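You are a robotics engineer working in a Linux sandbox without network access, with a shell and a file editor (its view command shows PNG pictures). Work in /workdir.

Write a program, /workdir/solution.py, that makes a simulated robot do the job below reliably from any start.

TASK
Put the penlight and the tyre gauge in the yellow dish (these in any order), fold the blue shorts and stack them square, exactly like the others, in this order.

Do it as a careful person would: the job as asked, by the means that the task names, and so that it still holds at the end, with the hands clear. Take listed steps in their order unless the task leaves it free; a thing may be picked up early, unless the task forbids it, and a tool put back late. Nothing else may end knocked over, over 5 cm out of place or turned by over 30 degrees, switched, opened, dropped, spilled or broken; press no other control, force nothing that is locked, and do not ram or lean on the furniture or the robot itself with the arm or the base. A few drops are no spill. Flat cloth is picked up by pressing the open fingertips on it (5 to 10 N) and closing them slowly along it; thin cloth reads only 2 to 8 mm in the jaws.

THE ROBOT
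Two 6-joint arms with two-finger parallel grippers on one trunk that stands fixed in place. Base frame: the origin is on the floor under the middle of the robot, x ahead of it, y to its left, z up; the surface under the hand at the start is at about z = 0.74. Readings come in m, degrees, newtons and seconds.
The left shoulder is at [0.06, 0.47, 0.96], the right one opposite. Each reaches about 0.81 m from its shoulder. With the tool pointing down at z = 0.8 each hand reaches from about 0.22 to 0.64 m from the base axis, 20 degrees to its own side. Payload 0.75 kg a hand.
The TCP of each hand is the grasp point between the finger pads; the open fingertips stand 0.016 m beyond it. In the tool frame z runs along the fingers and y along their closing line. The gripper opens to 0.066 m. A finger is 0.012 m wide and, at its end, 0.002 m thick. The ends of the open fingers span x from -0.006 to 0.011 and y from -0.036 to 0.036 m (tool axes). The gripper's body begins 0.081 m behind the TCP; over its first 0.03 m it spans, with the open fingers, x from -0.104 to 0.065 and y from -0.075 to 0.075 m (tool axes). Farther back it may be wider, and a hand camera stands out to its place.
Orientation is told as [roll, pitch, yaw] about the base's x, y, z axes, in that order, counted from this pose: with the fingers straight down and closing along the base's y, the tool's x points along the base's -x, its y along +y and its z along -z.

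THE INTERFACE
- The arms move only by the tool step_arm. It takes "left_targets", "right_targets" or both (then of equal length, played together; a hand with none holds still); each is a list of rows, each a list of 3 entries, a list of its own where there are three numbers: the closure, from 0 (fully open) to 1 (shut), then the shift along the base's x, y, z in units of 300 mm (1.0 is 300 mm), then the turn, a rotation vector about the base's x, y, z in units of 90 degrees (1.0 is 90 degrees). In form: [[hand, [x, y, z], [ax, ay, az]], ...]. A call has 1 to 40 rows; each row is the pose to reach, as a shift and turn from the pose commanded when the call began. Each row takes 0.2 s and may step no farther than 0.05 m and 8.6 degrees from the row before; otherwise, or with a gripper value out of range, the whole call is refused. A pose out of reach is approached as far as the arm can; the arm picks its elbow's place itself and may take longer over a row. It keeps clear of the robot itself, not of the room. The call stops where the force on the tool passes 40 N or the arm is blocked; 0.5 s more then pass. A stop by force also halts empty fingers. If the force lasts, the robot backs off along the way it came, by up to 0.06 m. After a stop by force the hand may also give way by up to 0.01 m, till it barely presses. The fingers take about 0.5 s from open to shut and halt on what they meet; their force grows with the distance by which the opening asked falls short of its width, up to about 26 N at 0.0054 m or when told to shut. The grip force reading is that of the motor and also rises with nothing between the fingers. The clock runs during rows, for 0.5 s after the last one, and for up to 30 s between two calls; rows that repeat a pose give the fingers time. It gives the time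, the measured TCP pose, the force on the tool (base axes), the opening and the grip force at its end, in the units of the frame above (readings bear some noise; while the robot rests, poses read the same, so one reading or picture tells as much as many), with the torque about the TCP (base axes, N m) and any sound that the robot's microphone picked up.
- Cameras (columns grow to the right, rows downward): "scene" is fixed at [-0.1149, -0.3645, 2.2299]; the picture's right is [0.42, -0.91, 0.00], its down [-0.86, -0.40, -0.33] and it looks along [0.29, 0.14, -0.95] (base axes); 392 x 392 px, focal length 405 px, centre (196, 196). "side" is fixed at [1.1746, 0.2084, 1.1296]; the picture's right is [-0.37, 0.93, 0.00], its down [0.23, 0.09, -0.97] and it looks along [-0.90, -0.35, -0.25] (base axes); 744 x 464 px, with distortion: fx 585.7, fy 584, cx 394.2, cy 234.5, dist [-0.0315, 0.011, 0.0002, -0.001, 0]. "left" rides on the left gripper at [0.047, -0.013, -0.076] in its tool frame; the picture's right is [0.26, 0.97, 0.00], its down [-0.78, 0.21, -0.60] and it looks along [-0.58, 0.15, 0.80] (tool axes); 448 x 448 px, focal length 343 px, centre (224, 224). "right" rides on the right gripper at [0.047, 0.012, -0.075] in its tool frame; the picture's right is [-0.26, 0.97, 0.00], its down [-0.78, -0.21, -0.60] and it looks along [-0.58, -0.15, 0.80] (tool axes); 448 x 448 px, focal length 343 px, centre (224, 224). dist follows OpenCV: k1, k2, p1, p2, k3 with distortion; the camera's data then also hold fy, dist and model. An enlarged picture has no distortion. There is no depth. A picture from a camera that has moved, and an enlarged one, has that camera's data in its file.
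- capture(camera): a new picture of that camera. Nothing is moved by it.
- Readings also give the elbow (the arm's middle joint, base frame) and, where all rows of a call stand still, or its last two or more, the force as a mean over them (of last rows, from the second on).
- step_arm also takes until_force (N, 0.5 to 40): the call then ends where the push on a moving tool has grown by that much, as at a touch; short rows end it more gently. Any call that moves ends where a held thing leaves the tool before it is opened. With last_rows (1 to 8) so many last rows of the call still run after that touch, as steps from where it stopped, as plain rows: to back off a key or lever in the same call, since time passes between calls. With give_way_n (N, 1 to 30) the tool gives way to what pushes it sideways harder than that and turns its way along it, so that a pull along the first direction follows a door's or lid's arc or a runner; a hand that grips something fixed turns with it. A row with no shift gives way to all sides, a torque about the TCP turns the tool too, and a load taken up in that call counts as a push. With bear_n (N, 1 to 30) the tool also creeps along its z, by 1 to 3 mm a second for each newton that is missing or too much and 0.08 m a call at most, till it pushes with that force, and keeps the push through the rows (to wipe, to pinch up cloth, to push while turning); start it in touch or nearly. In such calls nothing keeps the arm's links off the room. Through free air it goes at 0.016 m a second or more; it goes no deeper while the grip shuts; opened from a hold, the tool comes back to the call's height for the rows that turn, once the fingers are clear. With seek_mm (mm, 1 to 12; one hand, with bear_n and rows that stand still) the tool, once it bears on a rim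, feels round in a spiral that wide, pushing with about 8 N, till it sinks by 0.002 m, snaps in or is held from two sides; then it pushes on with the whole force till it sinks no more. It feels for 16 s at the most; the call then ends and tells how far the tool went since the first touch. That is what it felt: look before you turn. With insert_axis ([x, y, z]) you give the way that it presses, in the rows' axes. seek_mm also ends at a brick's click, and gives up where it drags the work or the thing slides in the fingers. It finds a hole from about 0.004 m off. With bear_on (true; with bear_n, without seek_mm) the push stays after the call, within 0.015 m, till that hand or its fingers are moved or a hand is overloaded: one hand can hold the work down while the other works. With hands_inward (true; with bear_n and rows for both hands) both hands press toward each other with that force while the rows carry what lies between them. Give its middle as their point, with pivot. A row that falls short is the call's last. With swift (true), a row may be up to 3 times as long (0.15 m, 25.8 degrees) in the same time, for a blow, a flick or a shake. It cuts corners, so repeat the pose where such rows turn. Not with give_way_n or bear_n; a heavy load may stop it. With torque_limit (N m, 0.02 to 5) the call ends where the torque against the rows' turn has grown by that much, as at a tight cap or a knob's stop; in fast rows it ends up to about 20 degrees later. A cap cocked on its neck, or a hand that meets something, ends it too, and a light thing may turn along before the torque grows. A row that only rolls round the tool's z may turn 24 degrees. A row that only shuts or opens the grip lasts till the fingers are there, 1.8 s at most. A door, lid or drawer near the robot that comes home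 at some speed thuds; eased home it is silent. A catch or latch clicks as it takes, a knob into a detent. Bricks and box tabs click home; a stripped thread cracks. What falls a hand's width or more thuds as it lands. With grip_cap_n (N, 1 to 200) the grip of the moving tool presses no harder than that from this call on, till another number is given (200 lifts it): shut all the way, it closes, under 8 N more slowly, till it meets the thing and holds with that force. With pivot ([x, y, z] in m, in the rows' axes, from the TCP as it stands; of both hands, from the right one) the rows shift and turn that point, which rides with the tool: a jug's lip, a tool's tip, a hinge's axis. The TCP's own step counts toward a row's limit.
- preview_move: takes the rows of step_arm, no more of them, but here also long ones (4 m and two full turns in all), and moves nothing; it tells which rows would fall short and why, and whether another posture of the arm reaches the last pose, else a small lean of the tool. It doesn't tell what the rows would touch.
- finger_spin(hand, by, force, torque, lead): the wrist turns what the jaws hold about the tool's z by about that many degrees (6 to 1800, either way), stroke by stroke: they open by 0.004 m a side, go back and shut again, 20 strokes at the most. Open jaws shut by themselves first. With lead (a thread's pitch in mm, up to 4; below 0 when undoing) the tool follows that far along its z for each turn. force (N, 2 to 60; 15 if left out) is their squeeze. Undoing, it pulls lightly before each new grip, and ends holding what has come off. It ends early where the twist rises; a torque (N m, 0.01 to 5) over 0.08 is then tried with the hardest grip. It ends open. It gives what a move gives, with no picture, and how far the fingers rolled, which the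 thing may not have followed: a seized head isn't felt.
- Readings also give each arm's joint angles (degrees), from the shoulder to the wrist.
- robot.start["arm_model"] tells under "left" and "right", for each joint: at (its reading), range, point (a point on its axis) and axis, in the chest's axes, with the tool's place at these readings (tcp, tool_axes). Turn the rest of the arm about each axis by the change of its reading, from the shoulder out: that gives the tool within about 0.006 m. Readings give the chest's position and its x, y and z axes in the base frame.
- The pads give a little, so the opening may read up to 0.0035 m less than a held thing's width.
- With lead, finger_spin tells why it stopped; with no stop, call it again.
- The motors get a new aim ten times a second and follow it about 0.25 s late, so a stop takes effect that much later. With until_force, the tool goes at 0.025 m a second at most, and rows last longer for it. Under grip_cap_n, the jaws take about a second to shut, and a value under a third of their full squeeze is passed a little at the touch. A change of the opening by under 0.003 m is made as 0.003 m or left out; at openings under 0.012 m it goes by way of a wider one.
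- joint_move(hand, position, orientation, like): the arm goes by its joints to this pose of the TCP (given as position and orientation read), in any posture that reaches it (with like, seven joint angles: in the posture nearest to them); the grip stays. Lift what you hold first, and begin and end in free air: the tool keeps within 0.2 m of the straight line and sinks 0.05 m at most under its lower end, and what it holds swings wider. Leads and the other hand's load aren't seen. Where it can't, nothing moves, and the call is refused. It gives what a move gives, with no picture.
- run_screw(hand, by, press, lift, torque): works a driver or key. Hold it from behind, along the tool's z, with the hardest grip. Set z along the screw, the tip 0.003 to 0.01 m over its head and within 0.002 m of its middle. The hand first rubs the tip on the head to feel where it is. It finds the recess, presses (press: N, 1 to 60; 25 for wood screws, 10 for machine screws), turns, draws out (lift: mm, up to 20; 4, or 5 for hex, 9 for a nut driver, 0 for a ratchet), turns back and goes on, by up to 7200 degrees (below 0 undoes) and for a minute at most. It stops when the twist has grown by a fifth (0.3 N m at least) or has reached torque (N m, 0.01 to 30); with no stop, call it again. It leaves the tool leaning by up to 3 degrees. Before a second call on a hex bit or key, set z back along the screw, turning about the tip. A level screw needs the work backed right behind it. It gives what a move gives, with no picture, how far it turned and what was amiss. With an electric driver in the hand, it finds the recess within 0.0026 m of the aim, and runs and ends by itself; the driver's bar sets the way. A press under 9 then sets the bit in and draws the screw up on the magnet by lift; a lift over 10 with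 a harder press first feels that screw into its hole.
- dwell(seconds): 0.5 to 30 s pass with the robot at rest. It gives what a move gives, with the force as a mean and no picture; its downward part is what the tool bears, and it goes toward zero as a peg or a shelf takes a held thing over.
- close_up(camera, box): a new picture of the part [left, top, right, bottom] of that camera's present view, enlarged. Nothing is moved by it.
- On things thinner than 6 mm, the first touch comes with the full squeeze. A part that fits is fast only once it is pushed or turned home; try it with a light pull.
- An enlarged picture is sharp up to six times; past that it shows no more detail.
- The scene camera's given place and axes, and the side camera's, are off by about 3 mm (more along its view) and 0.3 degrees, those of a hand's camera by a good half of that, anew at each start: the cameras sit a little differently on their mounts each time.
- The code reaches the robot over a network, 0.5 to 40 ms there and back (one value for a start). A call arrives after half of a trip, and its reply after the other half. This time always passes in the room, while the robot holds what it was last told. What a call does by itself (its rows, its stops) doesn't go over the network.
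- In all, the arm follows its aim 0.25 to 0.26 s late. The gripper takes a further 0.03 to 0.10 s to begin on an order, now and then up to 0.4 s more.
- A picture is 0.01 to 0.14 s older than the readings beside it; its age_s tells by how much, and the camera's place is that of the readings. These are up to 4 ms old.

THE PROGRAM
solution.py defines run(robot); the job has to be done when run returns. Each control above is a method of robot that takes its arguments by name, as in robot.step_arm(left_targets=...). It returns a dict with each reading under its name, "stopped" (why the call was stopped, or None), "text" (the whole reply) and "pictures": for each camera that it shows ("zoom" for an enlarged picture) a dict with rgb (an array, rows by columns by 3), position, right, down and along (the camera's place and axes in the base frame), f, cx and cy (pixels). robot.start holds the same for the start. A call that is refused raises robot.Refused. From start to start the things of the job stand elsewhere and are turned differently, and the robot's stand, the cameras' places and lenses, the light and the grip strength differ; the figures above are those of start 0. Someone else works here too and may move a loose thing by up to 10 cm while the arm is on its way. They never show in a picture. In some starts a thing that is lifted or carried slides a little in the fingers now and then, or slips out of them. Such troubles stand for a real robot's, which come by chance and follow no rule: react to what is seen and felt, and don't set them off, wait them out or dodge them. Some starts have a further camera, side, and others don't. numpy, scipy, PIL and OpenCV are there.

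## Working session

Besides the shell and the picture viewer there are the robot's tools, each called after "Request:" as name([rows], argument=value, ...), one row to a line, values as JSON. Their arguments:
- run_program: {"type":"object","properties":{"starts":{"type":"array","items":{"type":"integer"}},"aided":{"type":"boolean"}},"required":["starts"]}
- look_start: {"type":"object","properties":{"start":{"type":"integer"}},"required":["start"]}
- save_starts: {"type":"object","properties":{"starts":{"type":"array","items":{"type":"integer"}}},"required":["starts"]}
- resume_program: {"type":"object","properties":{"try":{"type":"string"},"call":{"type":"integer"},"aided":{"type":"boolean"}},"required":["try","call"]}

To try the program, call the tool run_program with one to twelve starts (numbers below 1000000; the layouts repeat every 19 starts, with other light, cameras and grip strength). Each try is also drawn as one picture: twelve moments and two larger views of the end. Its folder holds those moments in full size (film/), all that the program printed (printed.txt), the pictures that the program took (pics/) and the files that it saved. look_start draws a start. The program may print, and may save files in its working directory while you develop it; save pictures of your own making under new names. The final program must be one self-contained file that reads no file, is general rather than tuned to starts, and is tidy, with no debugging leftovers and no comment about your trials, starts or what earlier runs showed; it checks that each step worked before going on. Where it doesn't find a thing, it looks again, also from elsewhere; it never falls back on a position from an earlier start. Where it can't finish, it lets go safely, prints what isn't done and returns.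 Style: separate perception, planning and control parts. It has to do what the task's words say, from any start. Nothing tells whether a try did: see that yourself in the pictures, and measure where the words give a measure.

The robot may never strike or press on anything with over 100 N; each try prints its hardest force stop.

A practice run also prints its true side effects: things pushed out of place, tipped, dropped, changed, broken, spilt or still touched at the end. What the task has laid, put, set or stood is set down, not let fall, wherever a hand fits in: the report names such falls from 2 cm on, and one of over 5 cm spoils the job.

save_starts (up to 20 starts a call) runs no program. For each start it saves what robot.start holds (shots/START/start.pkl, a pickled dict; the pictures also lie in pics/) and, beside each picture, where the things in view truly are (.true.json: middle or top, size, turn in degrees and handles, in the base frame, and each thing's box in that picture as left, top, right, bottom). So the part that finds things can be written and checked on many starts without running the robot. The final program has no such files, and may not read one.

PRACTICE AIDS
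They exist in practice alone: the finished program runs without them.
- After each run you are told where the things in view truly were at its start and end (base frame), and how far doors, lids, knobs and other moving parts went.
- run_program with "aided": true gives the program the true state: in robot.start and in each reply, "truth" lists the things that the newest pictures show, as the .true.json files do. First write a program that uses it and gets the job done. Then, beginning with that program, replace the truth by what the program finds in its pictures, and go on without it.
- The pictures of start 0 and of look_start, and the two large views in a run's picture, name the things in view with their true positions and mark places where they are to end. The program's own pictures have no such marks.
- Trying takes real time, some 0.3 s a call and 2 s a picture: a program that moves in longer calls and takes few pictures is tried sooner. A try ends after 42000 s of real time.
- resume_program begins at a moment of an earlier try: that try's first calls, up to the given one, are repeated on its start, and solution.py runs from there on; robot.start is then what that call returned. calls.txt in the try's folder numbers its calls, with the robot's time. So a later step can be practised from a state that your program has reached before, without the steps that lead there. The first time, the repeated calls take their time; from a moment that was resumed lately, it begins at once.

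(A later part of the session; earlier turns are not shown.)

```bash
cd /workdir; cat src/c_control.py
```

```text
# ----------------------------------------------------------------------------
# Control
# ----------------------------------------------------------------------------

ROW_STEP, ROW_TURN = 0.048, 8.0
SHUT = 1.0
EMPTY = 0.0006
PARKING = {hand: Goal(SHOULDER[hand] + (0.05, 0.26 * SIDE[hand], 0.04), tool_axes(45.0 * SIDE[hand])) for hand in HANDS}


def closure_for(opening):
    return float(np.clip(1 - opening / FULL_OPENING, 0, 1))


def stiffness(hand, point):
    """Newtons for each metre that the hand is told to go beyond what it touches."""
    return np.interp(distance(point, SHOULDER[hand]), [0.35, 0.5, 0.7], [1800, 1200, 550])


class Arms:
    """Moves the arms through absolute poses and keeps track of what they were told."""

    def __init__(self, robot):
        self.robot = robot
        self.readings = robot.start if "left_position" in robot.start else robot.dwell(seconds=0.5)
        self.aim = {hand: Goal(self.position(hand), self.axes(hand), closure_for(self.opening(hand))) for hand in HANDS}
        self.parked_error = {}

    def position(self, hand):
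        return np.array(self.readings[hand + "_position"])

    def axes(self, hand):
        return Rotation.from_euler("xyz", self.readings[hand + "_orientation"], degrees=True).as_matrix() @ DOWN

    def force(self, hand):
        return np.array(self.readings[hand + "_contact_force"])

    def torque(self, hand):
        return np.array(self.readings[hand + "_wrist_torque"])

    def opening(self, hand):
        return self.readings[hand + "_opening"]

    def grip_force(self, hand):
        return self.readings[hand + "_grip_force"]

    def error(self, hand):
        return self.position(hand) - self.aim[hand].position

    def move(self, *waypoints, step=ROW_STEP, hold=0, **options):
        """Goes through waypoints, each a Goal per hand. Tells whether the last was reached."""
        hands = [hand for hand in HANDS if any(hand in waypoint for waypoint in waypoints)]
        rows = [{hand: self.aim[hand] for hand in hands}]
        for waypoint in waypoints:
            rows += self._rows_between(rows[-1], waypoint, step)
        rows = rows[1:] + rows[-1:] * hold
        return all(self._play(rows[first:first + 40], options) for first in range(0, len(rows), 40))

    @staticmethod
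    def _rows_between(start, waypoint, step):
        end = {hand: Goal(*(old if new is None else new for old, new in zip(goal, waypoint.get(hand, Goal()))))
               for hand, goal in start.items()}
        count = int(np.ceil(max(max(np.linalg.norm(end[hand].position - goal.position) / step,
                                    angle_between(end[hand].axes, goal.axes) / ROW_TURN, 1) for hand, goal in start.items())))
        return [{hand: blend(goal, end[hand], share)._replace(closure=goal.closure + share * (end[hand].closure - goal.closure))
                 for hand, goal in start.items()} for share in np.arange(1, count + 1) / count]

    def _play(self, rows, options):
        targets = {}
        for hand in rows[0]:
            origin = self.aim[hand]
            targets[hand + "_targets"] = [
                [float(np.clip(row[hand].closure, 0, 1)), ((row[hand].position - origin.position) / 0.3).tolist(),
                 (Rotation.from_matrix(row[hand].axes @ origin.axes.T).as_rotvec() / (np.pi / 2)).tolist()]
                for row in rows]
        self.readings = self.robot.step_arm(**targets, **options)
        shortfall = re.search(r"\(row (\d+):[^)]*short by ([\d.]+) m", self.readings["text"])
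        reached = not self.readings["stopped"] and "out of reach" not in self.readings["text"]
        for hand, goal in rows[-1].items():
            if reached:
                self.aim[hand] = goal
            elif shortfall and not self.readings["stopped"] and float(shortfall[2]) < 0.012:
                self.aim[hand] = rows[int(shortfall[1]) - 1][hand]
            else:
                self.aim[hand] = Goal(self.position(hand), self.axes(hand), goal.closure)
        return reached

    def orient(self, positions, options):
        """Picks orientations for some hands that keep them clear of each other and of a hand that holds still."""
        still = {hand: self.aim[hand] for hand in HANDS if hand not in options}
        return choose_orientations({**positions, **{hand: aim.position for hand, aim in still.items()}},
                                   {**options, **{hand: (aim.axes[None], np.zeros(1)) for hand, aim in still.items()}})

    def carry(self, *places, **options):
        """Goes through places, each a (position, yaw[, lean]) per hand, leaning the tool as the reach demands."""
        waypoints = []
        for place in places:
            before = waypoints[-1] if waypoints else self.aim
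            positions = {hand: np.array(wish[0], float) for hand, wish in place.items()}
            axes = self.orient(positions, {
                hand: carry_options(hand, positions[hand], *wish[1:], before=before[hand]) for hand, wish in place.items()})
            waypoints.append({hand: Goal(positions[hand], axes[hand]) for hand in place})
        return self.move(*waypoints, **options)

    def travel(self, goals):
        """Takes hands to poses by way of free air."""
        if all(distance(self.aim[hand].position, goal.position) < 0.07
               and angle_between(self.aim[hand].axes, goal.axes) < 60 for hand, goal in goals.items()):
            return self.move(goals)
        return self.move(*free_ways(self.aim, goals))

    def shift(self, offsets, closure=None, **options):
        return self.move({hand: Goal(self.aim[hand].position + offset, None, closure)
                          for hand, offset in offsets.items()}, **options)

    def settle(self, positions, tolerance=0.004):
        """Brings the hands to positions as they are read, against the joints' friction."""
        for _ in range(3):
            offsets = {hand: position - self.position(hand) for hand, position in positions.items()}
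            if max(map(np.linalg.norm, offsets.values())) < tolerance or not self.shift(offsets):
                break

    def set_closure(self, hands, *closures, **options):
        return self.move(*({hand: Goal(closure=closure) for hand in hands} for closure in closures), **options)

    def withdraw(self, hands, height=0.07):
        """Draws the hands back along their fingers."""
        return self.shift({hand: -height * self.aim[hand].axes[:, 2] + 0.02 * UP for hand in hands})

    def is_parked(self, hand):
        return distance(self.aim[hand].position, PARKING[hand].position) < 0.06

    def park(self, hands=HANDS):
        """Swings hands out of the scene camera's view of the table, unless they are shut on something."""
        goals = {hand: PARKING[hand] for hand in hands if self.aim[hand].closure < 0.95 and not self.is_parked(hand)}
        if goals and self.travel(goals):
            for hand in goals:
                self._allow_for_creep(hand)

    def _allow_for_creep(self, hand):
        """Bearing on something shifts the robot's own aim, which shows as a changed error at the parking place."""
        creep = self.error(hand) - self.parked_error.setdefault(hand, self.error(hand))
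        if np.linalg.norm(creep) > 0.01:
            self.aim[hand] = self.aim[hand]._replace(position=self.aim[hand].position + creep)


Pinch = namedtuple("Pinch", "point line opening freedom", defaults=(0.045, 40))


class Hands:
    """Takes hold of things and of cloth, and lets them go."""

    PRESS = 11.0
    GRIP = 28.0

    def __init__(self, arms):
        self.arms = arms

    def hover(self, pinches, later_turn=0.0, height=0.04, setback=0.0):
        """Brings the fingers over the points, closing along the lines."""
        arms = self.arms
        axes = arms.orient({hand: pinch.point + FINGERTIP * UP for hand, pinch in pinches.items()}, {
            hand: pinch_options(hand, pinch.point, pinch.line, pinch.freedom, later_turn) for hand, pinch in pinches.items()})
        goals = {}
        for hand, pinch in pinches.items():
            position = pinch.point + height * UP + axes[hand] @ (setback, 0, -FINGERTIP)
            goals[hand] = Goal(position, axes[hand], None if pinch.opening is None else closure_for(pinch.opening))
        return arms.travel(goals)

    def fingertips(self, hand):
        return self.arms.position(hand) + FINGERTIP * self.arms.axes(hand)[:, 2]

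    def holds(self):
        return {hand: self.fingertips(hand) for hand in HANDS}

    def tool_place(self, hand, point):
        """Where the tool stands when its fingertips are at a point."""
        return point - FINGERTIP * self.arms.axes(hand)[:, 2]

    def lower(self, hand, point, clear=0.035):
        """Takes the fingertips to a point from straight above, or until they touch; tells how far above it they end."""
        arms, place = self.arms, self.tool_place(hand, point)
        arms.settle({hand: place + clear * UP}, 0.003)
        arms.shift({hand: place - arms.position(hand) + 0.005 * UP}, step=0.012)
        for _ in range(8):
            offset = place - arms.position(hand)
            if offset[2] > -0.002 or arms.force(hand)[2] > 6 or not arms.shift({hand: np.clip(offset, -0.006, 0.006)}):
                break
        if arms.force(hand)[2] > 6:
            arms.shift({hand: 0.003 * UP})
        return arms.position(hand)[2] - place[2]

    def shut(self, hands):
        """Shuts the fingers, and once more from a little wider where the grip stays weak."""
        arms = self.arms
        for again in range(3):
            if again:
                arms.move({hand: Goal(closure=closure_for(arms.opening(hand) + 0.004)) for hand in hands})
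            if not arms.set_closure(hands, SHUT, grip_cap_n=self.GRIP):
                arms.set_closure(hands, SHUT)
            hands = [hand for hand in hands if arms.opening(hand) > EMPTY and arms.grip_force(hand) < 15]
            if not hands:
                break

    def let_go(self, hand, margin=0.008):
        """Opens just enough to free a thing and rises off it."""
        self.arms.set_closure([hand], closure_for(self.arms.opening(hand) + margin))
        self.arms.withdraw([hand])

    def press(self, points, force=PRESS, level=False):
        """Presses the fingertips on the cloth; if asked, so that both of them bear."""
        arms = self.arms
        aim = {hand: self.tool_place(hand, point) - arms.error(hand) * [0.7, 0.7, 0] - 0.7 * force / stiffness(hand, point) * UP
               for hand, point in points.items()}
        arms.move({hand: Goal(at(aim[hand], arms.aim[hand].position[2])) for hand in aim},
                  {hand: Goal(aim[hand] + 0.018 * UP) for hand in aim}, {hand: Goal(aim[hand]) for hand in aim}, step=0.02)
        self._bear(points, force)
        if level:
            for angle in (4.0, 2.0, 1.0):
                self._roll_level(points, angle)
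            self._bear(points, force)

    def _bear(self, points, force):
        arms = self.arms
        for _ in range(5):
            lacks = {hand: force - arms.force(hand)[2] for hand, point in points.items()
                     if arms.force(hand)[2] < force - 1.5 and self.fingertips(hand)[2] > point[2] - 0.018}
            gaps = {hand: max(self.fingertips(hand)[2] - points[hand][2], 0) * (lack > force - 3) for hand, lack in lacks.items()}
            if not lacks or not arms.shift({hand: -min(gaps[hand] + (lack + 1) / stiffness(hand, points[hand]), 0.015) * UP
                                            for hand, lack in lacks.items()}):
                break

    def _roll_level(self, points, angle):
        """Lifts the fingers, rolls them the way the wrist's torque shows, and presses again."""
        arms, goals, lifts = self.arms, {}, {}
        for hand, point in points.items():
            aim = arms.aim[hand]
            torque = arms.torque(hand) - FINGERTIP * np.cross(arms.axes(hand)[:, 2], arms.force(hand))
            position = aim.position + 0.6 * at(point - self.fingertips(hand), 0)
            rolled = rolled_about_tips(position, aim.axes, angle * np.sign(torque @ hinge_of(aim.axes)))
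            slack = min(posture(hand, rolled[0] + rise * UP, rolled[1]).slack for rise in (-0.01, 0.07))
            goals[hand] = Goal(*rolled) if slack > 0.5 else Goal(aim.position, aim.axes)
            lifts[hand] = (max(arms.error(hand)[2], 0) + 0.03) * UP
        raised = {hand: goal._replace(position=goal.position + lifts[hand]) for hand, goal in goals.items()}
        arms.move({hand: Goal(arms.aim[hand].position + lifts[hand]) for hand in goals}, raised, raised, goals, step=0.025)

    def pinch(self, points, least=EMPTY, deeper=None, lift=0.025, force=PRESS, level=True, tug=False):
        """Gathers cloth under the hovering fingers and lifts it; tells whether each hand holds at least this thickness.

        With a step for each hand that leads deeper into the cloth, a thin hold is put back and tried again there.
        """
        arms, points, thin = self.arms, dict(points), list(points)
        closures = {hand: arms.aim[hand].closure for hand in points}
        for again in range(4 if deeper else 1):
            if again:
                self.put_back({hand: points[hand] for hand in thin}, closures)
                points.update({hand: points[hand] + at(deeper[hand], 0) / again for hand in thin})
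            self.press({hand: points[hand] for hand in thin}, force + again, level and not again)
            self.shut(thin)
            arms.move({hand: Goal(arms.position(hand) + lift * UP) for hand in thin}, step=0.02)
            if tug and all(arms.opening(hand) > least for hand in points):
                self.tug()
            thin = [hand for hand in points if not least < arms.opening(hand) < 0.025]
            if not thin:
                break
        return not thin

    def tug(self):
        """Pulls the hands apart for a moment, which draws out layers that are barely caught."""
        before = {hand: Goal(self.arms.aim[hand].position) for hand in HANDS}
        self.stretch(self.span() + 0.04, 10.0)
        self.arms.move(before)
        self.tighten(HANDS)

    def put_back(self, points, closures):
        """Sets pinched cloth down where it was, and smooths it by opening the fingers on it."""
        self.press(points, 6.0)
        self.arms.move({hand: Goal(closure=closures[hand]) for hand in points})
        self.arms.move({hand: Goal(self.tool_place(hand, point) + 0.05 * UP) for hand, point in points.items()})

    def approach(self, hand, path, height, way=None):
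        """Brings the shut fingers over the start of a path, in a posture that can follow it."""
        axes = self.arms.orient({hand: path[0] + FINGERTIP * UP}, {hand: path_options(hand, path, way)})[hand]
        self.arms.travel({hand: Goal(path[0] + height * UP - FINGERTIP * axes[:, 2], axes, 0.9)})

    def drag(self, hand, path, force=6.0):
        """Presses the fingers on something flat and takes it along a path."""
        arms = self.arms
        self.approach(hand, path, 0.045)
        self.press({hand: path[0]}, force + 3)
        lead = arms.aim[hand].position - at(self.fingertips(hand) - path[0], 0) - path[0]
        arms.move(*({hand: Goal(point + lead)} for point in path[1:]), step=0.025, bear_n=force)
        arms.shift({hand: at(path[-1] - self.fingertips(hand), 0)}, bear_n=force)
        arms.withdraw([hand], 0.09)

    def push(self, hand, start, end, tips_first=True):
        """Moves the fingertips just above the table from one point to another, and tells where they got."""
        arms, way = self.arms, at(unit((end - start)[:2]), 0)
        self.approach(hand, [start, end], 0.08, way[:2] if tips_first else None)
        self.lower(hand, start, 0.06)
        arms.shift({hand: at(end - self.fingertips(hand) - 0.004 * way, 0)}, step=0.02)
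        for _ in range(3):
            offset = end - self.fingertips(hand)
            if offset @ way < 0.002 or not arms.shift({hand: at(offset, max(offset[2], -0.004))}):
                break
        reached = self.fingertips(hand)
        arms.shift({hand: -0.035 * way + 0.01 * UP})
        arms.withdraw([hand], 0.09)
        return reached

    def slide(self, hand, offset, turn):
        """Moves what is gripped over the table, leaning along the fingers' faces as the reach demands."""
        arms = self.arms
        point, line = self.fingertips(hand) + offset, heading(arms.aim[hand].axes[:, 1]) + turn
        axes, cost = pinch_options(hand, point, line, 0, tilt=tilt_of(arms.aim[hand].axes))
        cost = cost + 1000 * (axes[:, :, 1] @ arms.aim[hand].axes[:, 1] < 0)
        axes = arms.orient({hand: point}, {hand: (axes, cost)})[hand]
        arms.move({hand: Goal(point - FINGERTIP * axes[:, 2] - arms.error(hand), axes)}, step=0.025)

    def holds_cloth(self, hand):
        return self.arms.aim[hand].closure > 0.94 and EMPTY < self.arms.opening(hand) < 0.025

    def holds_thing(self, hand):
        return 0.012 < self.arms.opening(hand) < 0.036

    def tighten(self, hands):
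        weak = [hand for hand in hands if self.holds_cloth(hand) and self.arms.grip_force(hand) < 15]
        if weak:
            self.arms.set_closure(weak, 0.95, SHUT)

    def span(self):
        return float(np.linalg.norm(self.arms.position("left") - self.arms.position("right")))

    def stretch(self, longest, pull=7.5):
        """Moves the hands apart until the cloth is taut, and gives the span."""
        arms = self.arms
        while self.span() < longest:
            apart = unit(arms.position("left") - arms.position("right"))
            if (arms.force("right") - arms.force("left")) @ apart / 2 > pull:
                arms.shift({hand: -0.004 * SIDE[hand] * apart for hand in HANDS})
                break
            if not arms.shift({hand: 0.012 * SIDE[hand] * apart for hand in HANDS}):
                break
        return self.span()

    def release(self, hands, opening=0.045):
        self.arms.set_closure(hands, closure_for(opening))
        self.arms.withdraw(hands, 0.06)
```

```bash
cd /workdir; cat src/d_things.py src/e_job.py; cat dev/mk.sh dev/final.sh; cat dev/e22.py
```

```text
# ----------------------------------------------------------------------------
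# The job: finding things, and the rigid ones
# ----------------------------------------------------------------------------

class Workplace:
    """The robot at the table, and where things were last seen."""

    def __init__(self, robot):
        self.arms = Arms(robot)
        self.hands = Hands(self.arms)
        self.arms.park()
        self.cameras = Cameras(robot, self.arms)
        self.survey = self.cameras.overview()
        self.top, self.warmth = table_patch(self.survey)
        xs, ys = self.survey.points[self.top].T
        near = np.percentile(xs, 0.2) + 0.005
        self.table = Table(near, left=np.percentile(ys, 99.8), right=np.percentile(ys, 0.2), front=max(near + 0.025, 0.26))
        self.last_seen = {}
        self.tray = None
        self.pile = None

    def on_table(self, view):
        return self.survey.sample(self.top, view.behind(self.survey.z))

    def look_for(self, name):
        """Finds a small thing, first where it was last and then all over the table."""
        patch = largest_patch(self.survey.coloured(LOOKS[name].colour) & self.top)
        hint = self.last_seen.get(name, self.survey.points[patch].mean(axis=0) if patch.any() else None)
        tiles = [(self.table.near + x, self.table.left - y) for x in (0.2, 0.55) for y in (0.3, 0.7, 1.1)]
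        looks = [(self.look_from_above, hint, 0.16), (self.look_by_hand, hint, 0.2)] if hint is not None else []
        looks += [(look, tile, 0.3) for look in (self.look_from_above, self.look_by_hand) for tile in tiles]
        for look, centre, half in looks:
            box = look(name, centre, half)
            if box:
                self.last_seen[name] = box.frame.origin
                return box
        raise Setback(f"the {name} is not to be seen")

    def look_from_above(self, name, centre, half):
        self.arms.park()
        view = self.cameras.top_view(centre, half, TABLE + LOOKS[name].height)
        return find_thing(view, name, self.on_table(view))

    def look_by_hand(self, name, centre, half):
        view = self.view_by_hand(centre, half, TABLE + LOOKS[name].height)
        return find_thing(view, name, self.on_table(view))

    def view_by_hand(self, centre, half, z):
        hand = "left" if centre[1] > 0 else "right"
        position = at((np.clip(centre[0], 0.28, 0.42), centre[1]), TABLE + 0.12 + half)
        self.arms.park([other for other in HANDS if other != hand])
        self.arms.travel({hand: Goal(position, tool_axes(0.0, 18.0, 180.0), 0.0)})
        return self.cameras.hand_view(hand, centre, half, z, half / 150)

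    def look_at_tray(self):
        """Finds the tray: where it is expected, or else as the largest grey patch on the left."""
        self.arms.park()
        for search in (self.tray is None, True):
            if search:
                view = self.cameras.overview()
                grey = view.grown(self.top & view.seen & (view.warmth() < 0.6 * self.warmth), -0.04)
                grey = largest_patch(grey & (view.points[..., 1] > self.table.left - 0.6))
                if not grey.any():
                    continue
            centre = view.points[grey].mean(axis=0) if search else self.tray.frame.origin
            view = self.cameras.top_view(centre, 0.27, TABLE + TRAY_HEIGHT)
            box = find_tray(view, self.warmth, self.on_table(view), self.tray)
            if box:
                self.tray = box
                return box
        raise Setback("the tray is not to be seen")

    def look_at_pile(self, expected=None):
        """Finds the pile: where it is expected, or else as the largest blue patch that is not in the tray."""
        self.arms.park()
        expected = expected or self.pile
        if expected:
            centre = expected.world(PILE_MIDDLE)
        else:
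            view = self.cameras.overview()
            patch = largest_patch(view.coloured("blue") & self.top & ~view.within(self.tray.frame.origin, 0.22))
            if view.area(patch) < 0.02:
                raise Setback("the pile is not to be seen")
            centre = view.points[patch].mean(axis=0)
        view = self.cameras.top_view(centre, 0.27, PILE_TOP)
        mask = largest_patch(view.coloured("blue") & view.grown(self.on_table(view), 0.06) & view.within(centre, 0.26))
        face = view.top_face(mask, PILE_TOP - TABLE - 0.01)
        angle = expected.angle if expected else 0.0
        frame, misfit = fit_garment(view, face, FOLDED, (angle - 20, angle, angle + 20))
        if misfit > 0.02:
            raise Setback("the pile is not to be seen")
        self.pile, self.pile_view, self.pile_mask = frame, view, mask
        return frame

    def ground(self, point):
        return PILE_TOP if self.pile_view.sample(self.pile_mask, point) else TABLE

    def beside_pile(self, view):
        """What shows of the shorts in a scene view; against the pile they do not."""
        pile = self.pile_view.sample(self.pile_view.grown(self.pile_mask, 0.004), view.behind(self.pile_view.z))
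        return view.coloured("blue") & ~pile

    def look_at_shorts(self, centre, half=0.33, z=TABLE + 0.01, cell=0.002):
        self.arms.park()
        view = self.cameras.top_view(centre, half, z, cell)
        cloth = largest_patch(self.beside_pile(view) & view.grown(self.on_table(view), 0.01))
        if view.area(cloth) < 0.01:
            raise Setback("the shorts are not where they should be")
        return view, cloth

    def find_shorts(self):
        """The middle of the shorts, wherever they lie on the table."""
        self.arms.park()
        for _ in range(2):
            view = self.cameras.overview()
            cloth = largest_patch(view.grown(self.beside_pile(view) & self.top, -0.01))
            if view.area(cloth) > 0.004:
                return view.points[cloth].mean(axis=0)
        raise Setback("the shorts are not to be seen")


class Tidier:
    """Puts the small things in the dish and shifts the tray."""

    CARRY_HEIGHT = TABLE + 0.045

    def __init__(self, workplace):
        self.workplace = workplace
        self.arms, self.hands, self.cameras = workplace.arms, workplace.hands, workplace.cameras

    def put_in_dish(self, name, other):
        """Works on until the thing is seen in the dish; the left hand passes on what the right cannot reach."""
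        for _ in range(8):
            thing, dish, neighbour = map(self.workplace.look_for, (name, "dish", other))
            if lies_in(thing, dish):
                return
            hand = picking_hand(thing)
            if thing.frame.origin[0] < PLATFORM_EDGE + 0.055:
                self.hands.push(hand, *raking(thing.frame.origin), tips_first=False)
            elif self.pick_up(hand, name, thing.frame):
                relay = relay_place(self.workplace.table, self.workplace.tray, neighbour)
                if hand == "left":
                    self.set_down(hand, relay)
                else:
                    self.lay_in(dish, place_in_dish(dish, neighbour), relay)
            self.workplace.last_seen[name] = self.arms.position(hand)[:2]
        raise Setback(f"the {name} does not get into the dish")

    def pick_up(self, hand, name, frame):
        ground = self.workplace.ground(frame.origin)
        for _ in range(3):
            self.hands.hover({hand: Pinch(at(frame.origin, ground), frame.angle + 90, 0.052, 45)}, height=0.06, setback=0.025)
            seen = find_thing(self.cameras.hand_view(hand, frame.origin, 0.16, ground + LOOKS[name].height), name)
            if seen is None:
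                return False
            moved = distance(seen.frame.origin, frame.origin) > 0.022 or abs(wrapped(seen.frame.angle - frame.angle, 180)) > 12
            frame = seen.frame
            if not moved:
                break
        if not moved and self.hands.lower(hand, at(frame.origin, ground)) < 0.012:
            self.hands.shut([hand])
            if self.hands.holds_thing(hand):
                self.arms.shift({hand: 0.05 * UP}, step=0.025)
                if self.hands.holds_thing(hand):
                    return True
        self.hands.let_go(hand)
        return False

    def carry(self, hand, frame):
        """Carries the held thing low over the table to a place, and tells whether it is still held."""
        arms = self.arms
        point = at(frame.origin, self.CARRY_HEIGHT)
        axes = arms.orient({hand: point}, {hand:
                                         pinch_options(hand, point, frame.angle + 90, 0, tilt=tilt_of(arms.axes(hand)))})[hand]
        goal = Goal(point - FINGERTIP * axes[:, 2], axes)
        points = way_past(self.workplace.tray, arms.aim[hand].position, goal.position)
        poses = poses_along(hand, arms.aim[hand], goal, points, goal.position[2] + 0.005)
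        if arms.move(*({hand: pose} for pose in poses)) and self.hands.holds_thing(hand):
            return True
        if self.hands.holds_thing(hand):
            self.hands.lower(hand, at(arms.position(hand), TABLE + 0.004))
        self.hands.let_go(hand)
        return False

    def set_down(self, hand, frame):
        if self.carry(hand, frame):
            self.hands.lower(hand, at(frame.origin, TABLE + 0.003))
            self.hands.let_go(hand, 0.025)

    def lay_in(self, dish, offset, relay):
        """Lays the held thing in the dish, or back on the table if the dish has gone."""
        for _ in range(3):
            if not self.carry("right", Frame(dish.frame.world(offset), dish.frame.angle)):
                return
            view = self.cameras.hand_view("right", dish.frame.origin, 0.15, TABLE + LOOKS["dish"].height, 0.0015, True)
            frame = refind_dish(view, dish)
            if frame is None:
                break
            along, across = dish.frame.local(frame.origin)
            if abs(along) < 0.045 and abs(across) < 0.02:
                self.hands.lower("right", at(dish.frame.world(offset + (0, across)), TABLE + 0.009))
                return self.hands.let_go("right")
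            dish = dish._replace(frame=frame)
        self.set_down("right", relay)

    def slide_tray(self, goal):
        """Slides the tray to a place by one of its walls."""
        arms, hands = self.arms, self.hands
        for attempt in range(5):
            tray = self.workplace.look_at_tray()
            if distance(tray.frame.origin, goal.origin) < 0.02 + 0.005 * attempt and abs(tray.frame.angle - goal.angle) < 18:
                return
            hold, line = tray_hold(tray, goal)
            wall = at(tray.frame.world(hold), TABLE + TRAY_HEIGHT - 0.018)
            hands.hover({"left": Pinch(wall, tray.frame.angle + line, 0.036 + 0.007 * attempt, 0)}, height=0.06)
            if hands.lower("left", wall) < 0.01:
                hands.shut(["left"])
                if arms.opening("left") > EMPTY:
                    hands.slide("left", at(goal.world(hold) - wall[:2], 0.003), goal.angle - tray.frame.angle)
                    self.workplace.tray = tray._replace(frame=goal)
            hands.let_go("left", 0.025)
        raise Setback("the tray does not slide to its place")

    def slide_pile(self, goal, tolerance):
        """Drags the pile to a place with a fingertip."""
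        dish = self.workplace.look_for("dish")
        for _ in range(6):
            if pile_offset(self.workplace.pile, goal) < tolerance:
                return
            self.hands.drag("right", [at(point, PILE_TOP) for point in plan_drag(self.workplace.pile, goal, dish)])
            self.workplace.look_at_pile(goal)
        raise Setback("the pile does not slide to its place")

    def push_stack(self, goal):
        """Pushes the pile by its sides, which leaves what lies on top alone, and learns where they touch the fingers."""
        workplace, dish, play = self.workplace, self.workplace.look_for("dish"), {}
        for _ in range(16):
            push = plan_push(workplace.pile, goal, dish)
            if push is None:
                break
            end = push.start + (push.length + play.get(push.side, -0.008)) * push.way
            reached = self.hands.push(push.hand, at(push.start - PUSH_RUN_UP * push.way, PUSH_HEIGHT), at(end, PUSH_HEIGHT))
            pile = workplace.look_at_pile(Frame(workplace.pile.origin + push.length * push.way, workplace.pile.angle))
            moved = (pile.world(push.hold) - push.start) @ push.way
            play[push.side] = np.clip((reached[:2] - push.start) @ push.way - moved, -0.02, 0.02)
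        if not lies_near(workplace.pile, goal, 0.04, 25):
            raise Setback("the pile does not get back to its place")


# ----------------------------------------------------------------------------
# The job as a whole
# ----------------------------------------------------------------------------

class Job:
    """Does the steps in their order, and leaves the pile and the tray where they were."""

    FOLDING_TRIES = 8
    PATIENCE = 1500.0

    def __init__(self, robot):
        self.workplace = Workplace(robot)
        self.tidier = Tidier(self.workplace)
        self.folder = Folder(self.workplace)
        self.tray_home = self.workplace.look_at_tray().frame
        self.pile_home = self.workplace.look_at_pile()
        self.pile_fetched = False
        self.stacked = False

    def steps(self):
        return [
            ("the penlight is not in the dish", lambda: self.tidier.put_in_dish("penlight", "tyre gauge")),
            ("the tyre gauge is not in the dish", lambda: self.tidier.put_in_dish("tyre gauge", "penlight")),
            ("the shorts are not folded and stacked", self.fold_and_stack),
            ("the pile is not back in its place", self.return_pile),
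            ("the tray is not back in its place", self.return_tray),
            ("the dish does not hold both things at the end", self.check_dish),
        ]

    def attempt(self, step):
        """Does a step, and gives the reason if it fails."""
        try:
            step()
        except (Setback, self.workplace.arms.robot.Refused) as failure:
            return str(failure)
        except (ValueError, IndexError):
            return "a picture does not show what it should"
        return None

    def fold_and_stack(self):
        workplace = self.workplace
        self.tidier.slide_tray(tray_aside(workplace.table, workplace.look_at_tray()))
        dish = workplace.look_for("dish")
        aside, stacking = pile_aside(workplace.table, workplace.look_at_pile(), dish), stacking_place(workplace.table, dish)
        self.tidier.slide_pile(aside, 0.03)
        for tries_left in reversed(range(self.FOLDING_TRIES)):
            reason = self.attempt(self.fold) or self.attempt(lambda: self.stack(stacking))
            if reason is None:
                return
            last = not tries_left or workplace.arms.readings["clock"] > self.PATIENCE
            if not (last and self.stacked):
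                self.start_over(aside)
            if last:
                raise Setback(reason)

    def fold(self):
        self.folder.take_waistband()
        self.folder.halve(self.folder.lay_flat())
        self.folder.fold_across()

    def stack(self, stacking):
        """Brings the pile to where both hands reach over it, and lays the folded shorts on it till they lie square."""
        folder, holds = self.folder, None
        for _ in range(3):
            if self.stacked:
                folder.take_back(holds)
                self.stacked = False
            pack, hold = folder.set_aside(stacking)
            self.pile_fetched = True
            self.workplace.look_at_pile()
            self.tidier.slide_pile(stacking, 0.02)
            holds = folder.lay_on_pile(pack, hold)
            self.stacked = True
            if folder.lies_square():
                return
        raise Setback("the shorts do not lie square on the pile")

    def start_over(self, aside):
        """Leaves the shorts loose in the middle of the table, with the pile out of their way."""
        if self.pile_fetched:
            self.folder.take_off_pile()
            self.stacked = False
            self.workplace.look_at_pile()
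            self.tidier.slide_pile(aside, 0.03)
            self.pile_fetched = False
        self.folder.put_down()

    def return_pile(self):
        self.workplace.look_at_pile()
        if self.stacked:
            self.tidier.push_stack(self.pile_home)
        else:
            self.tidier.slide_pile(self.pile_home, 0.025)

    def return_tray(self):
        if not self.stacked and not touches(self.workplace.tray, self.workplace.find_shorts(), 0.0):
            raise Setback("the shorts lie in its way")
        self.tidier.slide_tray(self.tray_home)

    def check_dish(self):
        self.tidier.put_in_dish("penlight", "tyre gauge")
        self.tidier.put_in_dish("tyre gauge", "penlight")

    def clear_hands(self):
        """Sets down whatever is still held, and takes the hands away."""
        arms, hands = self.workplace.arms, self.workplace.hands
        for hand in HANDS:
            if arms.aim[hand].closure > 0.94:
                if arms.opening(hand) > EMPTY:
                    point = hands.fingertips(hand)
                    arms.shift({hand: (self.workplace.ground(point) + 0.02 - point[2]) * UP}, step=0.03)
                hands.let_go(hand, 0.02)
        arms.park()


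def run(robot):
    try:
        job = Job(robot)
    except (Setback, robot.Refused) as failure:
        print(f"Nothing is done: {failure}.")
        return
    for shortcoming, step in job.steps():
        reason = job.attempt(step)
        job.attempt(job.clear_hands)
        if reason:
            print(f"Not done: {shortcoming} ({reason}).")
#!/bin/bash
cd /workdir; cat src/a_geometry.py src/a_plans.py src/b_*.py src/c_control.py src/d_*.py src/e_job.py dev/dbg.py dev/ids.py dev/$1 dev/wrap.py > solution.py; python3 -m py_compile solution.py
#!/bin/bash
cd /workdir; cat src/a_geometry.py src/a_plans.py src/b_*.py src/c_control.py src/d_*.py src/e_job.py > solution.py; python3 -m py_compile solution.py
spy_on('tip_near','inner_hem_corners','measure_strip','cross_fold','measure_pack','measure_stack','plan_drag','plan_push','likeliest_waist_end','stacking_place','waistband_evidence')
def mark(cls,name,before=None,after=None):
    f=getattr(cls,name)
    def w(s,*a,**k):
        if before: log('STAGE',before)
        v=f(s,*a,**k)
        if after: log('STAGE',after)
        return v
    setattr(cls,name,w)
mark(Job,'fold_and_stack','room'); mark(Folder,'take_waistband','corner','hung'); mark(Folder,'take_corner_from_table','table'); mark(Folder,'take_centre_line','flat','line')
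mark(Folder,'halve',None,'halved'); mark(Folder,'check_pack','packed'); mark(Folder,'lay_on_pile','fetched','stacked'); mark(Job,'return_pile','push','pushed')
mark(Folder,'take_off_pile','off'); mark(Folder,'take_back','back'); mark(Folder,'put_down','down'); mark(Job,'check_dish','end')
_att=Job.attempt
def attempt(s,step):
    def st():
        try: step()
        except (ValueError,IndexError):
            import traceback; log(traceback.format_exc()); raise
    v=_att(s,st)
    if v: log('SETBACK',v)
    return v
Job.attempt=attempt
_lo=Folder.lies_square
def lo(s):
    v=_lo(s)
    if 'side' in s.arms.robot.start['pictures']: s.cameras.picture('side')
    return v
Folder.lies_square=lo
_lp=Workplace.look_at_pile
def lp(s,*a):
    v=_lp(s,*a); log('   = pile',_show(v)); return v
Workplace.look_at_pile=lp
Job.PATIENCE=750
_fs=Workplace.find_shorts
def fs(s):
    if s.arms.readings['clock']>1000: raise Setback('dev cap')
    return _fs(s)
Workplace.find_shorts=fs
main=run
```

```bash
cd /workdir; ls runs | grep -E '^032' | head -20; cat dev/stages.py; cat dev/t_rounds.py; cat dev/util.py | head -80; cat dev/lib.py | head -60
```

```text
032_start133
032_start134
032_start135
032_start137
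032_start138
032_start140
032_start141
032_start142
032_start144
032_start145
032_start146
032_start151
# stages.py RUN size stage... : top views of the scene zooms that belong to given stages, one row per start
exec(open('/workdir/dev/lib.py').read())
def pics_of(d):
    "(call number, camera, file) for each picture that the program took"
    L=open(d+'/log.txt').read().split('\n'); fs=[f for f in sorted(glob.glob(d+'/pics/*.png')) if not os.path.basename(f).startswith('000')]
    out=[]; stage='start'; last=''
    for i,l in enumerate(L):
        if l.startswith('STAGE'): stage=l.split()[1]
        m=re.match(r'#(\d+) (capture|close_up) (\w+)',l)
        if m: out.append(dict(n=int(m[1]),cam='zoom' if m[2]=='close_up' else m[3],stage=stage,file=fs[len(out)],after=last,next=L[i+1],line=l))
        m=re.match(r'#\d+ \[[^\]]*\] (\S+)',l)
        if m: last=m[1]
    return out
def runs(r): return [d for x in r.split(',') for d in sorted(glob.glob(f'/workdir/runs/{x}' if 'start' in x else f'/workdir/runs/{x}*'))]
def zoom_view(p,half=None,z=TABLE+0.005,cell=0.002):
    c=p['position']+(lambda d:d*(z-p['position'][2])/d[2])(p['along']+(p['rgb'].shape[1]/2-p['cx'])/p['f']*p['right']+(p['rgb'].shape[0]/2-p['cy'])/p['f']*p['down'])
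    return TopView(p,c[:2],half or 0.33,z,cell)
if __name__=='__main__':
    S=int(sys.argv[2]); ncol=int(sys.argv[3]); ims=[]
    for d in runs(sys.argv[1]):
        P=pics_of(d); row=[]
        for spec in sys.argv[4:]:
            st,cam,k=spec.split(':'); sel=[q for q in P if q['stage']==st and q['cam']==cam]
            try: q=sel[int(k)]
            except IndexError: row.append(np.zeros((S,S,3),np.uint8)); continue
            p=pic(q['file']); t=f"{d.split('start')[1]} {st} #{q['n']}"
            if cam=='zoom': row.append(show(zoom_view(p),txt=t,size=S))
            else:
                i=cv2.resize(p['rgb'],(S,S),interpolation=cv2.INTER_AREA); i=np.clip(i*(245/max(np.percentile(i,98),120)),0,255).astype(np.uint8); cv2.putText(i,t,(2,12),0,0.42,(255,0,0),1); row.append(i)
        if any(r.any() for r in row): ims+=row
    save(grid(ims,ncol),'a')
# one line per restart round: which true corner was picked, evidence, and what followed
exec(open('/workdir/dev/stages.py').read().split("if __name__")[0])
import ast
for d in runs(sys.argv[1]):
    L=open(d+'/log.txt').read().split('\n'); C=None; o=None; ev=[]
    def near(p):
        dd=np.linalg.norm(C[:,:2]-np.array(p)[:2],axis=1); k=np.argsort(dd); return ''.join('ABCD'[j] for j in k if dd[j]<0.045) or f'?{"ABCD"[k[0]].lower()}{dd[k[0]]*100:.0f}'
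    if not any('STAGE table' in l for l in L) and len(sys.argv)<3: continue
    print('==',d[-8:]); o=''
    for l in L:
        m=re.search(r'cloth (\[\[.*\]\]) neck',l)
        if m: C=np.array(ast.literal_eval(m[1]))
        if l.startswith(('STAGE table','STAGE corner')):
            if o: print('  ',o)
            o=''; ev=[]
        if '= waistband_evidence' in l: ev.append(int(1000*float(l.split()[-1])))
        m=re.match(r'#(\d+) \[([\d.]+) rt\d+\] (\S+) \| (\w) \[([^\]]*)\].*? o([\d.]+)',l)
        if m and m[3].startswith('pinch<pinch_tip'):
            p=[float(x) for x in m[5].split()]; o+=f" {'#'+m[1]+' ev'+str(ev) if not o else ''} {m[4]}:{near(p)}({float(m[6])*1000:.1f})"
        if m and m[3].startswith('pinch<take_anywhere'): o+=f" #{m[1]} ev{ev} any{m[4]}"
        if 'likeliest_waist_end' in l: o+=' -' if 'None' in l else ' +'+l.split()[-1].strip(')')[1:]
        if m and m[3].startswith('stretch<hang'): 
            P=re.findall(r'\| \w \[([^\]]*)\]',l); sp=np.linalg.norm(np.diff([[float(x) for x in p.split()] for p in P],axis=0)); o=re.sub(r' span\S+$','',o)+f' span{sp:.3f}'
        if l.startswith('STAGE hung'): o+=' HUNG'
        if l.startswith('SETBACK'): o+=' !'+l[8:40]
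    print('  ',o[:300])
import pickle,json,numpy as np,cv2
from PIL import Image
def load(i): return pickle.load(open(f'/workdir/shots/{i}/start.pkl','rb'))
def truth(i,cam='scene'):
    return {t['name']:t for t in json.load(open(f'/workdir/shots/{i}/pics/000_{cam}.true.json'))['things']}
def project(p,P):
    d=np.asarray(P,float)-np.asarray(p['position'])
    z=d@np.asarray(p['along']); x=d@np.asarray(p['right'])/z; y=d@np.asarray(p['down'])/z
    if p.get('dist') is not None:
        k1,k2,p1,p2,k3=p['dist']; r=x*x+y*y; k=1+k1*r+k2*r*r+k3*r**3
        x,y=x*k+2*p1*x*y+p2*(r+2*x*x),y*k+p1*(r+2*y*y)+2*p2*x*y
    return np.stack([p['cx']+p['f']*x,p['cy']+p.get('fy',p['f'])*y],-1)
def ortho(p,x0=0.1,x1=1.1,y0=-1.0,y1=0.8,res=0.004,z=0.74):
    xs=np.arange(x1,x0,-res);ys=np.arange(y1,y0,-res)
    X,Y=np.meshgrid(xs,ys,indexing='ij')
    uv=project(p,np.stack([X,Y,np.full_like(X,z)],-1)).astype(np.float32)-0.5
    return cv2.remap(p['rgb'],uv[...,0],uv[...,1],cv2.INTER_CUBIC)
def grid(ims,n):
    H=max(i.shape[0] for i in ims);W=max(i.shape[1] for i in ims)
    ims=[np.pad(i,((0,H-i.shape[0]),(0,W-i.shape[1]),(0,0))) for i in ims]
    while len(ims)%n: ims.append(ims[0]*0)
    return np.vstack([np.hstack(ims[r*n:r*n+n]) for r in range(len(ims)//n)])
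def save(im,name): Image.fromarray(im).save(f'/workdir/view/{name}.png')
def pic(path):
    p=json.load(open(path[:-4]+'.json')); p={k:(np.array(v) if isinstance(v,list) else v) for k,v in p.items()}
    p['rgb']=np.array(Image.open(path).convert('RGB')); return p
def back(p,uv,z):
    uv=np.asarray(uv,float); d=p['along']+((uv[...,0:1]-p['cx'])/p['f'])*p['right']+((uv[...,1:2]-p['cy'])/p['f'])*p['down']
    return p['position']+d*((z-p['position'][2])/d[...,2:3])
import sys,glob,os,json,re; sys.path.insert(0,'/workdir/dev')
from util import load,truth,grid,save,pic
for _f in ['a_geometry','a_plans']+sorted(os.path.basename(x)[:-3] for x in glob.glob('/workdir/src/b_*.py')): exec(open(f'/workdir/src/{_f}.py').read())
np.set_printoptions(precision=3,suppress=True,linewidth=200)
def show(v,mask=None,pts=(),lines=(),txt='',size=None):
    "top view drawn with +x up, +y left"
    im=np.clip(v.rgb*(240/max(np.percentile(v.rgb,98),100)),0,255).astype(np.uint8)*v.seen[...,None].astype(np.uint8)
    if mask is not None: im[mask^ndimage.binary_erosion(mask)]=(255,255,0)
    im=np.ascontiguousarray(im.transpose(1,0,2)[::-1,::-1]); n=len(im); k=(size or n)/n
    if size: im=cv2.resize(im,(size,size),interpolation=cv2.INTER_AREA if k<1 else cv2.INTER_LINEAR)
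    px=lambda p:tuple(int(round(k*(n-0.5-c))) for c in v.pixels(p)[::-1])
    C=[(255,0,0),(0,255,0),(255,0,255),(0,255,255),(255,128,0),(255,255,255)]
    for j,p in enumerate(pts):
        if p is not None:
            for q in np.atleast_2d(p): cv2.circle(im,px(q),3,C[j%6],1)
    for j,l in enumerate(lines): cv2.polylines(im,[np.array([px(p) for p in l])],True,C[j%6],1)
    cv2.putText(im,txt,(2,12),0,0.42,(255,0,0),1); return im
```

```bash
cd /workdir; cat dev/dbg.py dev/ids.py dev/wrap.py; cat dev/ed.py; sed -n 315,321p src/a_geometry.py; sed -n 1,22p src/a_plans.py; nproc; free -g
```

```text
import time,pickle
np.set_printoptions(precision=3,suppress=True,linewidth=200)
LOG=open('log.txt','w',buffering=1); T0=time.time()
def log(*a): print(*a,file=LOG)
class Spy:
    "robot wrapper that keeps the truth"
    def __init__(s,r): s._r=r; s.start=r.start; s.Refused=r.Refused; s.truth={}; s.keep(r.start); s.n=0; s.last=None
    def keep(s,r):
        for t in sorted(r.get('truth') or [],key=lambda t:t.get('centre',[0,0,0])[2]): s.truth[t['name']]=t
    def __getattr__(s,n):
        def f(**k):
            r=getattr(s._r,n)(**k); s.n+=1
            if n in('capture','close_up'):
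                s.keep(r); t=next((t for t in r.get('truth') or [] if t['name']=='blue shorts'),None)
                log(f'#{s.n} {n} {k.get("camera")}',*(('cloth',np.array(t['own_corners']).round(3).tolist(),'neck',t['neck'],'open',t['lies_open'],'top',t['top_z']) if t and k.get('camera') in('scene',) and t['own_corners']!=s.last else ())); s.last=t['own_corners'] if t and k.get('camera')=='scene' else s.last
            return r
        return f
    def cloth(s):
        t=s.truth['blue shorts']; return (*np.array(t['own_corners']),np.array(t['neck']))
_play=Arms._play
def play(s,rows,options):
    import sys
    ok=_play(s,rows,options); f=sys._getframe(1); names=[]
    while f and len(names)<2:
        if f.f_code.co_name not in('<genexpr>','move','shift','carry','set_closure','play','travel','settle'): names.append(f.f_code.co_name)
        f=f.f_back
    o=f"#{s.robot.n} [{s.readings['clock']:.1f} rt{time.time()-T0:.0f}] {'<'.join(names)}"
    for h in rows[0]: o+=f" | {h[0]} {s.position(h)} e{np.round((s.position(h)-rows[-1][h].position)*1000).astype(int)} F{np.round(s.force(h)).astype(int)} o{s.opening(h)} g{s.grip_force(h):.0f} y{yaw_of(s.axes(h)):.0f} t{np.degrees(np.arccos(min(1,-s.axes(h)[2,2]))):.0f}"
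    log(o)
    if not ok:
        for h in rows[0]: log('    joints',h,s.readings.get(h+'_joint angles') or s.readings.get(h+'_joint_angles'))
    for l in s.readings['text'].split('\n'):
        if not l.startswith(('clock','left_','right_','chest','left joints','right joints','stops so far')): log('    >>',l.replace('out of reach, approached as far as the arm can','OOR')[:130])
    return ok
Arms._play=play
def cover(p,P,r=0.04):
    v=TopView(p,P,r,P[2]); return v.coloured('blue')[np.linalg.norm(v.points-P[:2],axis=-1)<r].mean()

def _show(v):
    if isinstance(v,Box): return f'Box({_show(v.frame)} {v.length:.3f}x{v.width:.3f})'
    if isinstance(v,Frame): return f'F({np.asarray(v.origin)} {v.angle:.1f})'
    if isinstance(v,tuple): return '('+', '.join(map(_show,v))+')'
    if isinstance(v,float): return f'{v:.3f}'
    if isinstance(v,np.ndarray) and v.size>12: return 'arr'
    if isinstance(v,np.ndarray): return str(v.round(3).tolist())
    return str(v)
def spy_on(*names):
    for n in names:
        def w(*a,_f=globals()[n],_n=n,**k):
            v=_f(*a,**k); log('   =',_n,*[x for x in a if isinstance(x,str)],_show(v)); return v
        globals()[n]=w
spy_on('find_thing','refind_dish','find_tray')
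IDS={405.3: 0, 307.9: 1, 344.2: 2, 273.0: 3, 291.2: 4, 346.9: 5, 303.9: 6, 283.8: 7, 267.1: 8, 300.0: 9, 302.7: 10, 312.3: 11, 274.3: 12, 330.0: 13, 273.8: 14, 272.1: 15, 279.9: 16, 412.6: 17, 278.9: 18}

def run(robot):
    import traceback
    try: main(Spy(robot))
    except Exception as e:
        log(traceback.format_exc()); print('ERR',repr(e)[:100])
def sub(path,a,b,cnt=1):
    path='/workdir/src/'+path; s=open(path).read(); assert a in s,(path,a[:60]); open(path,'w').write(s.replace(a,b) if cnt==0 else s.replace(a,b,cnt))
def between(path,a,b,new):
    path='/workdir/src/'+path; s=open(path).read(); i=s.index(a); j=s.index(b,i+1) if b else len(s); open(path,'w').write(s[:i]+new+s[j:])
        waypoints = [dict(zip(ways, poses)) for poses in zip(*ways.values())]
        pairs = [[{**starts, **waypoint}[hand] for hand in HANDS] for waypoint in waypoints]
        choices.append((min(clearance(left.position, left.axes[None], right.position, right.axes[None]).item()
                            for left, right in pairs), waypoints))
        if choices[-1][0] > 0.02:
            break
    return max(choices, key=lambda choice: choice[0])[1]


# ----------------------------------------------------------------------------
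# Planning: places for the rigid things
# ----------------------------------------------------------------------------

def touches(box, point, margin):
    return bool((np.abs(box.frame.local(point)) < np.array([box.length, box.width]) / 2 + margin).all())


def lies_in(thing, dish):
    ends = thing.frame.world([(-thing.length / 2, 0), (thing.length / 2, 0)])
    return all(touches(dish, end, -0.005) for end in ends)


def picking_hand(thing):
    return "right" if distance(thing.frame.origin, SHOULDER["right"]) < 0.595 else "left"


def relay_place(table, tray, neighbour):
    """A free place near the table's edge that both hands reach."""
    places = [np.array([max(table.near + x, 0.275), y]) for x in (0.06, 0.09, 0.12) for y in np.arange(-0.1, 0.06, 0.02)]
2
               total        used        free      shared  buff/cache   available
Mem:               3           0           3           0           0           3
Swap:              0           0           0
```

```bash
cd /workdir; python3 dev/stages.py 032 330 4 flat:zoom:0; python3 dev/t_rounds.py 032
```

```text
== start133
    #135 ev[] l:D(2.9) - - +.339 +.318 - +.302 +.354 +.334 - - +.347 +.329 +.353 +.333 -
    #228 ev[4, 12, 16, 2, 3, 2, 5, 1] l:?c5(4.0) - +.361 +.340  r:B(4.3) span0.387 - - +.354 +.333  r:?b9(2.2) span0.349 HUNG !the waistband's middle is not ca
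    #383 ev[2, 2, 6, 4, 8, 1, 3, 3, 1, 1, 2] l:B(4.0) - -
    #432 ev[9, 0, 0, 1, 1, 1] l:?b8(3.2) +.311  r:D(2.5) span0.326 HUNG !the shorts do not lie flat
    #473 ev[0, 0, 14, 2, 0, 2, 1, 1, 1, 2, 1] l:?a15(2.5) +.326 - - - -
    #541 ev[1, 1, 0, 0, 1, 1, 2, 1, 2, 0] l:?c11(4.7) - +.317  r:B(2.5) span0.401
    #587 ev[4, 9, 0, 0, 5, 0, 3] l:A(0.0)
    #623 ev[5, 2, 5, 0, 0, 1, 0] l:AC(1.8) - +.356 - !the waistband is not found !the waistband is not found !the shorts lie in its way
== start135
    #135 ev[] l:D(3.7) - - +.337 - - +.310 +.323  r:C(2.9) span0.330 HUNG !the hands would meet
    #218 ev[27, 32, 0, 31, 16, 0, 13, 4, 3, 5] r:?c5(4.8)
    #241 ev[4, 0, 51, 9, 12, 3] l:D(2.4) - +.299 +.353 +.328  r:?b13(2.9) span0.383 +.290 - !the shorts are not to be seen
    !the shorts are not to be seen
    !the shorts are not to be seen
    !the shorts are not to be seen
    !the shorts are not to be seen
    !the shorts are not to be seen
    !the shorts are not to be seen !the shorts are not to be seen !the shorts are not to be seen
== start137
    #124 ev[] l:D(1.4) - - - - - +.320  r:C(3.8) span0.341 HUNG !the hands would meet
    #203 ev[22, 1, 8, 0, 2, 0, 1, 0, 8] l:C(0.0)
    #224 ev[31, 1, 5, 1, 4, 11, 19, 0, 6] l:?d9(3.2) +.311  r:C(3.8) span0.392 +.359 +.361  r:D(2.8) span0.387 - +.316  r:DC(2.4) span0.372 +.364 +.345  r:?d11(3.8) span0.397
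    #337 ev[39, 31, 0, 0, 0] l:DC(9.5) - +.334  r:?a6(3.8) span0.383 - - -
    #391 ev[0, 0, 1, 0, 0, 1, 3, 2, 4] l:?b5(2.4) - -
    #427 ev[0, 6, 3, 8, 0, 0, 1, 2, 13, 1, 13, 0] l:?d7(3.2) +.312  r:?c10(3.2) span0.346 HUNG !the shorts do not lie flat
    #465 ev[1, 1, 1, 0, 2, 1, 5, 0, 12] l:?d15(3.2) - - - - -
    #505 ev[9, 2, 0, 8, 0, 23, 4, 4] l:?d10(5.9) - - - - -
    #549 ev[65, 8, 0, 16, 6, 11, 0, 0, 0, 7, 8] r:?c13(5.9)
    #605 ev[0, 0, 0, 0, 0, 0, 0, 5, 2, 71, 2, 62] l:?b7(3.5) +.357 +.334 - - - -
    #657 ev[0, 0, 5, 2, 0, 0, 5, 5, 0, 2, 3, 6] l:C(5.6) - - !the waistband is not found !the waistband is not found !the shorts lie in its way
== start140
    #120 ev[] l:D(2.5) +.305  r:C(3.6) span0.332 HUNG !the shorts are not folded neatly
    #312 ev[1, 7, 0, 3, 4, 0, 0] l:B(4.0) - -
    #363 ev[24, 13, 26, 5, 9, 0, 0, 4, 3] r:?d11(4.3)
    #409 ev[6, 8, 0, 0, 16, 0, 0, 55, 35, 37] l:?b11(4.0) +.326  r:?c15(2.5) span0.333 HUNG !the shorts do not lie flat
    #465 ev[1, 3, 1, 0, 2, 5, 13, 11] r:B(3.2)
    #491 ev[1, 13, 5, 10, 0, 0, 1, 1] r:?c11(1.8)
    #515 ev[3, 7, 0, 1, 4, 3, 31] l:C(3.6) - - - - -
    !the left hand does not reach [ 0 !the left hand does not reach [ 0 !the shorts lie in its way
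== start141
    #125 ev[] l:D(2.0) +.320  r:C(4.6) span0.333 HUNG !the shorts are not halved neatly
    #227 ev[7, 4, 4, 43, 44] l:C(2.7) +.294 !the right hand does not reach [0
    #255 ev[6, 7, 3, 2, 2, 4, 6] r:?a17(3.6)
    #303 ev[1, 1, 2, 0, 0, 2, 2, 3, 0, 8] l:?c8(7.1) +.299 -
    #339 ev[2, 2, 4, 3, 2, 2, 3, 4, 3] l:?b7(2.0) +.346 +.323  r:C(3.4) span0.384 +.361 +.337  r:D(3.6) span0.382
    #405 ev[5, 11, 4, 15, 4, 37, 2, 7, 15, 14] r:?c8(2.4)
    #429 ev[9, 10, 3, 8, 10, 7, 27, 22] l:?c8(6.3) +.323  r:?d9(0.0) - +.350 +.364  r:?a9(3.1) span0.370 - - !the waistband is not found
    #502 ev[11, 2, 2, 3, 5, 9, 47, 14] l:D(2.2) +.310 - +.291 - -
    #554 ev[4, 2, 2, 32, 5, 2, 5, 23, 12, 36] r:?b9(4.1)
    #578 ev[9, 9, 3, 27, 10, 5, 4, 7] l:?b7(3.1) +.288  r:?b10(2.4) span0.383 - +.287  r:?b10(0.0) +.341 +.318  r:?c7(3.1) span0.334 HUNG !the shorts do not lie flat !the shorts do not lie flat !the shorts lie in its way
== start146
    #129 ev[] l:D(2.4) - - - - - +.340 +.315  r:A(3.1) span0.381 - - +.312  r:C(0.0) +.347 +.321  r:B(2.2) span0.400 -
    #235 ev[1, 0, 2, 0, 0, 4, 1, 8, 2, 36, 42, 8] l:?c14(2.9) +.287 +.360 +.336  r:?a5(3.6) span0.385 - +.352 +.325  r:?a5(5.0) span0.387 -
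    #319 ev[0, 2, 2, 3, 3, 0, 0, 0, 0, 0, 1, 5] r:A(3.4)
    #363 ev[5, 0, 4, 11, 0, 14, 14, 39, 51] r:?b11(3.6)
    #386 ev[1, 0, 44, 1, 16, 10] l:C(2.2) +.338 +.314  r:D(2.9) span0.350 HUNG !the shorts do not lie flat
    #431 ev[7, 5, 1, 0, 0, 4, 2, 2, 2, 5, 4, 3] l:?c7(2.9) - +.356 +.332  r:?d12(3.4) span0.404 +.323  r:D(3.8) span0.398 +.321 -
    #503 ev[10, 0, 1, 0, 2, 37] l:?b6(2.4) +.312 +.320 +.342 +.317 - +.298
    #570 ev[27, 5, 1, 0, 0, 0, 0, 0, 0, 1, 1, 2, 0] r:D(2.9)
    !the left hand does not reach [ 0 !the left hand does not reach [ 0 !the shorts lie in its way
```

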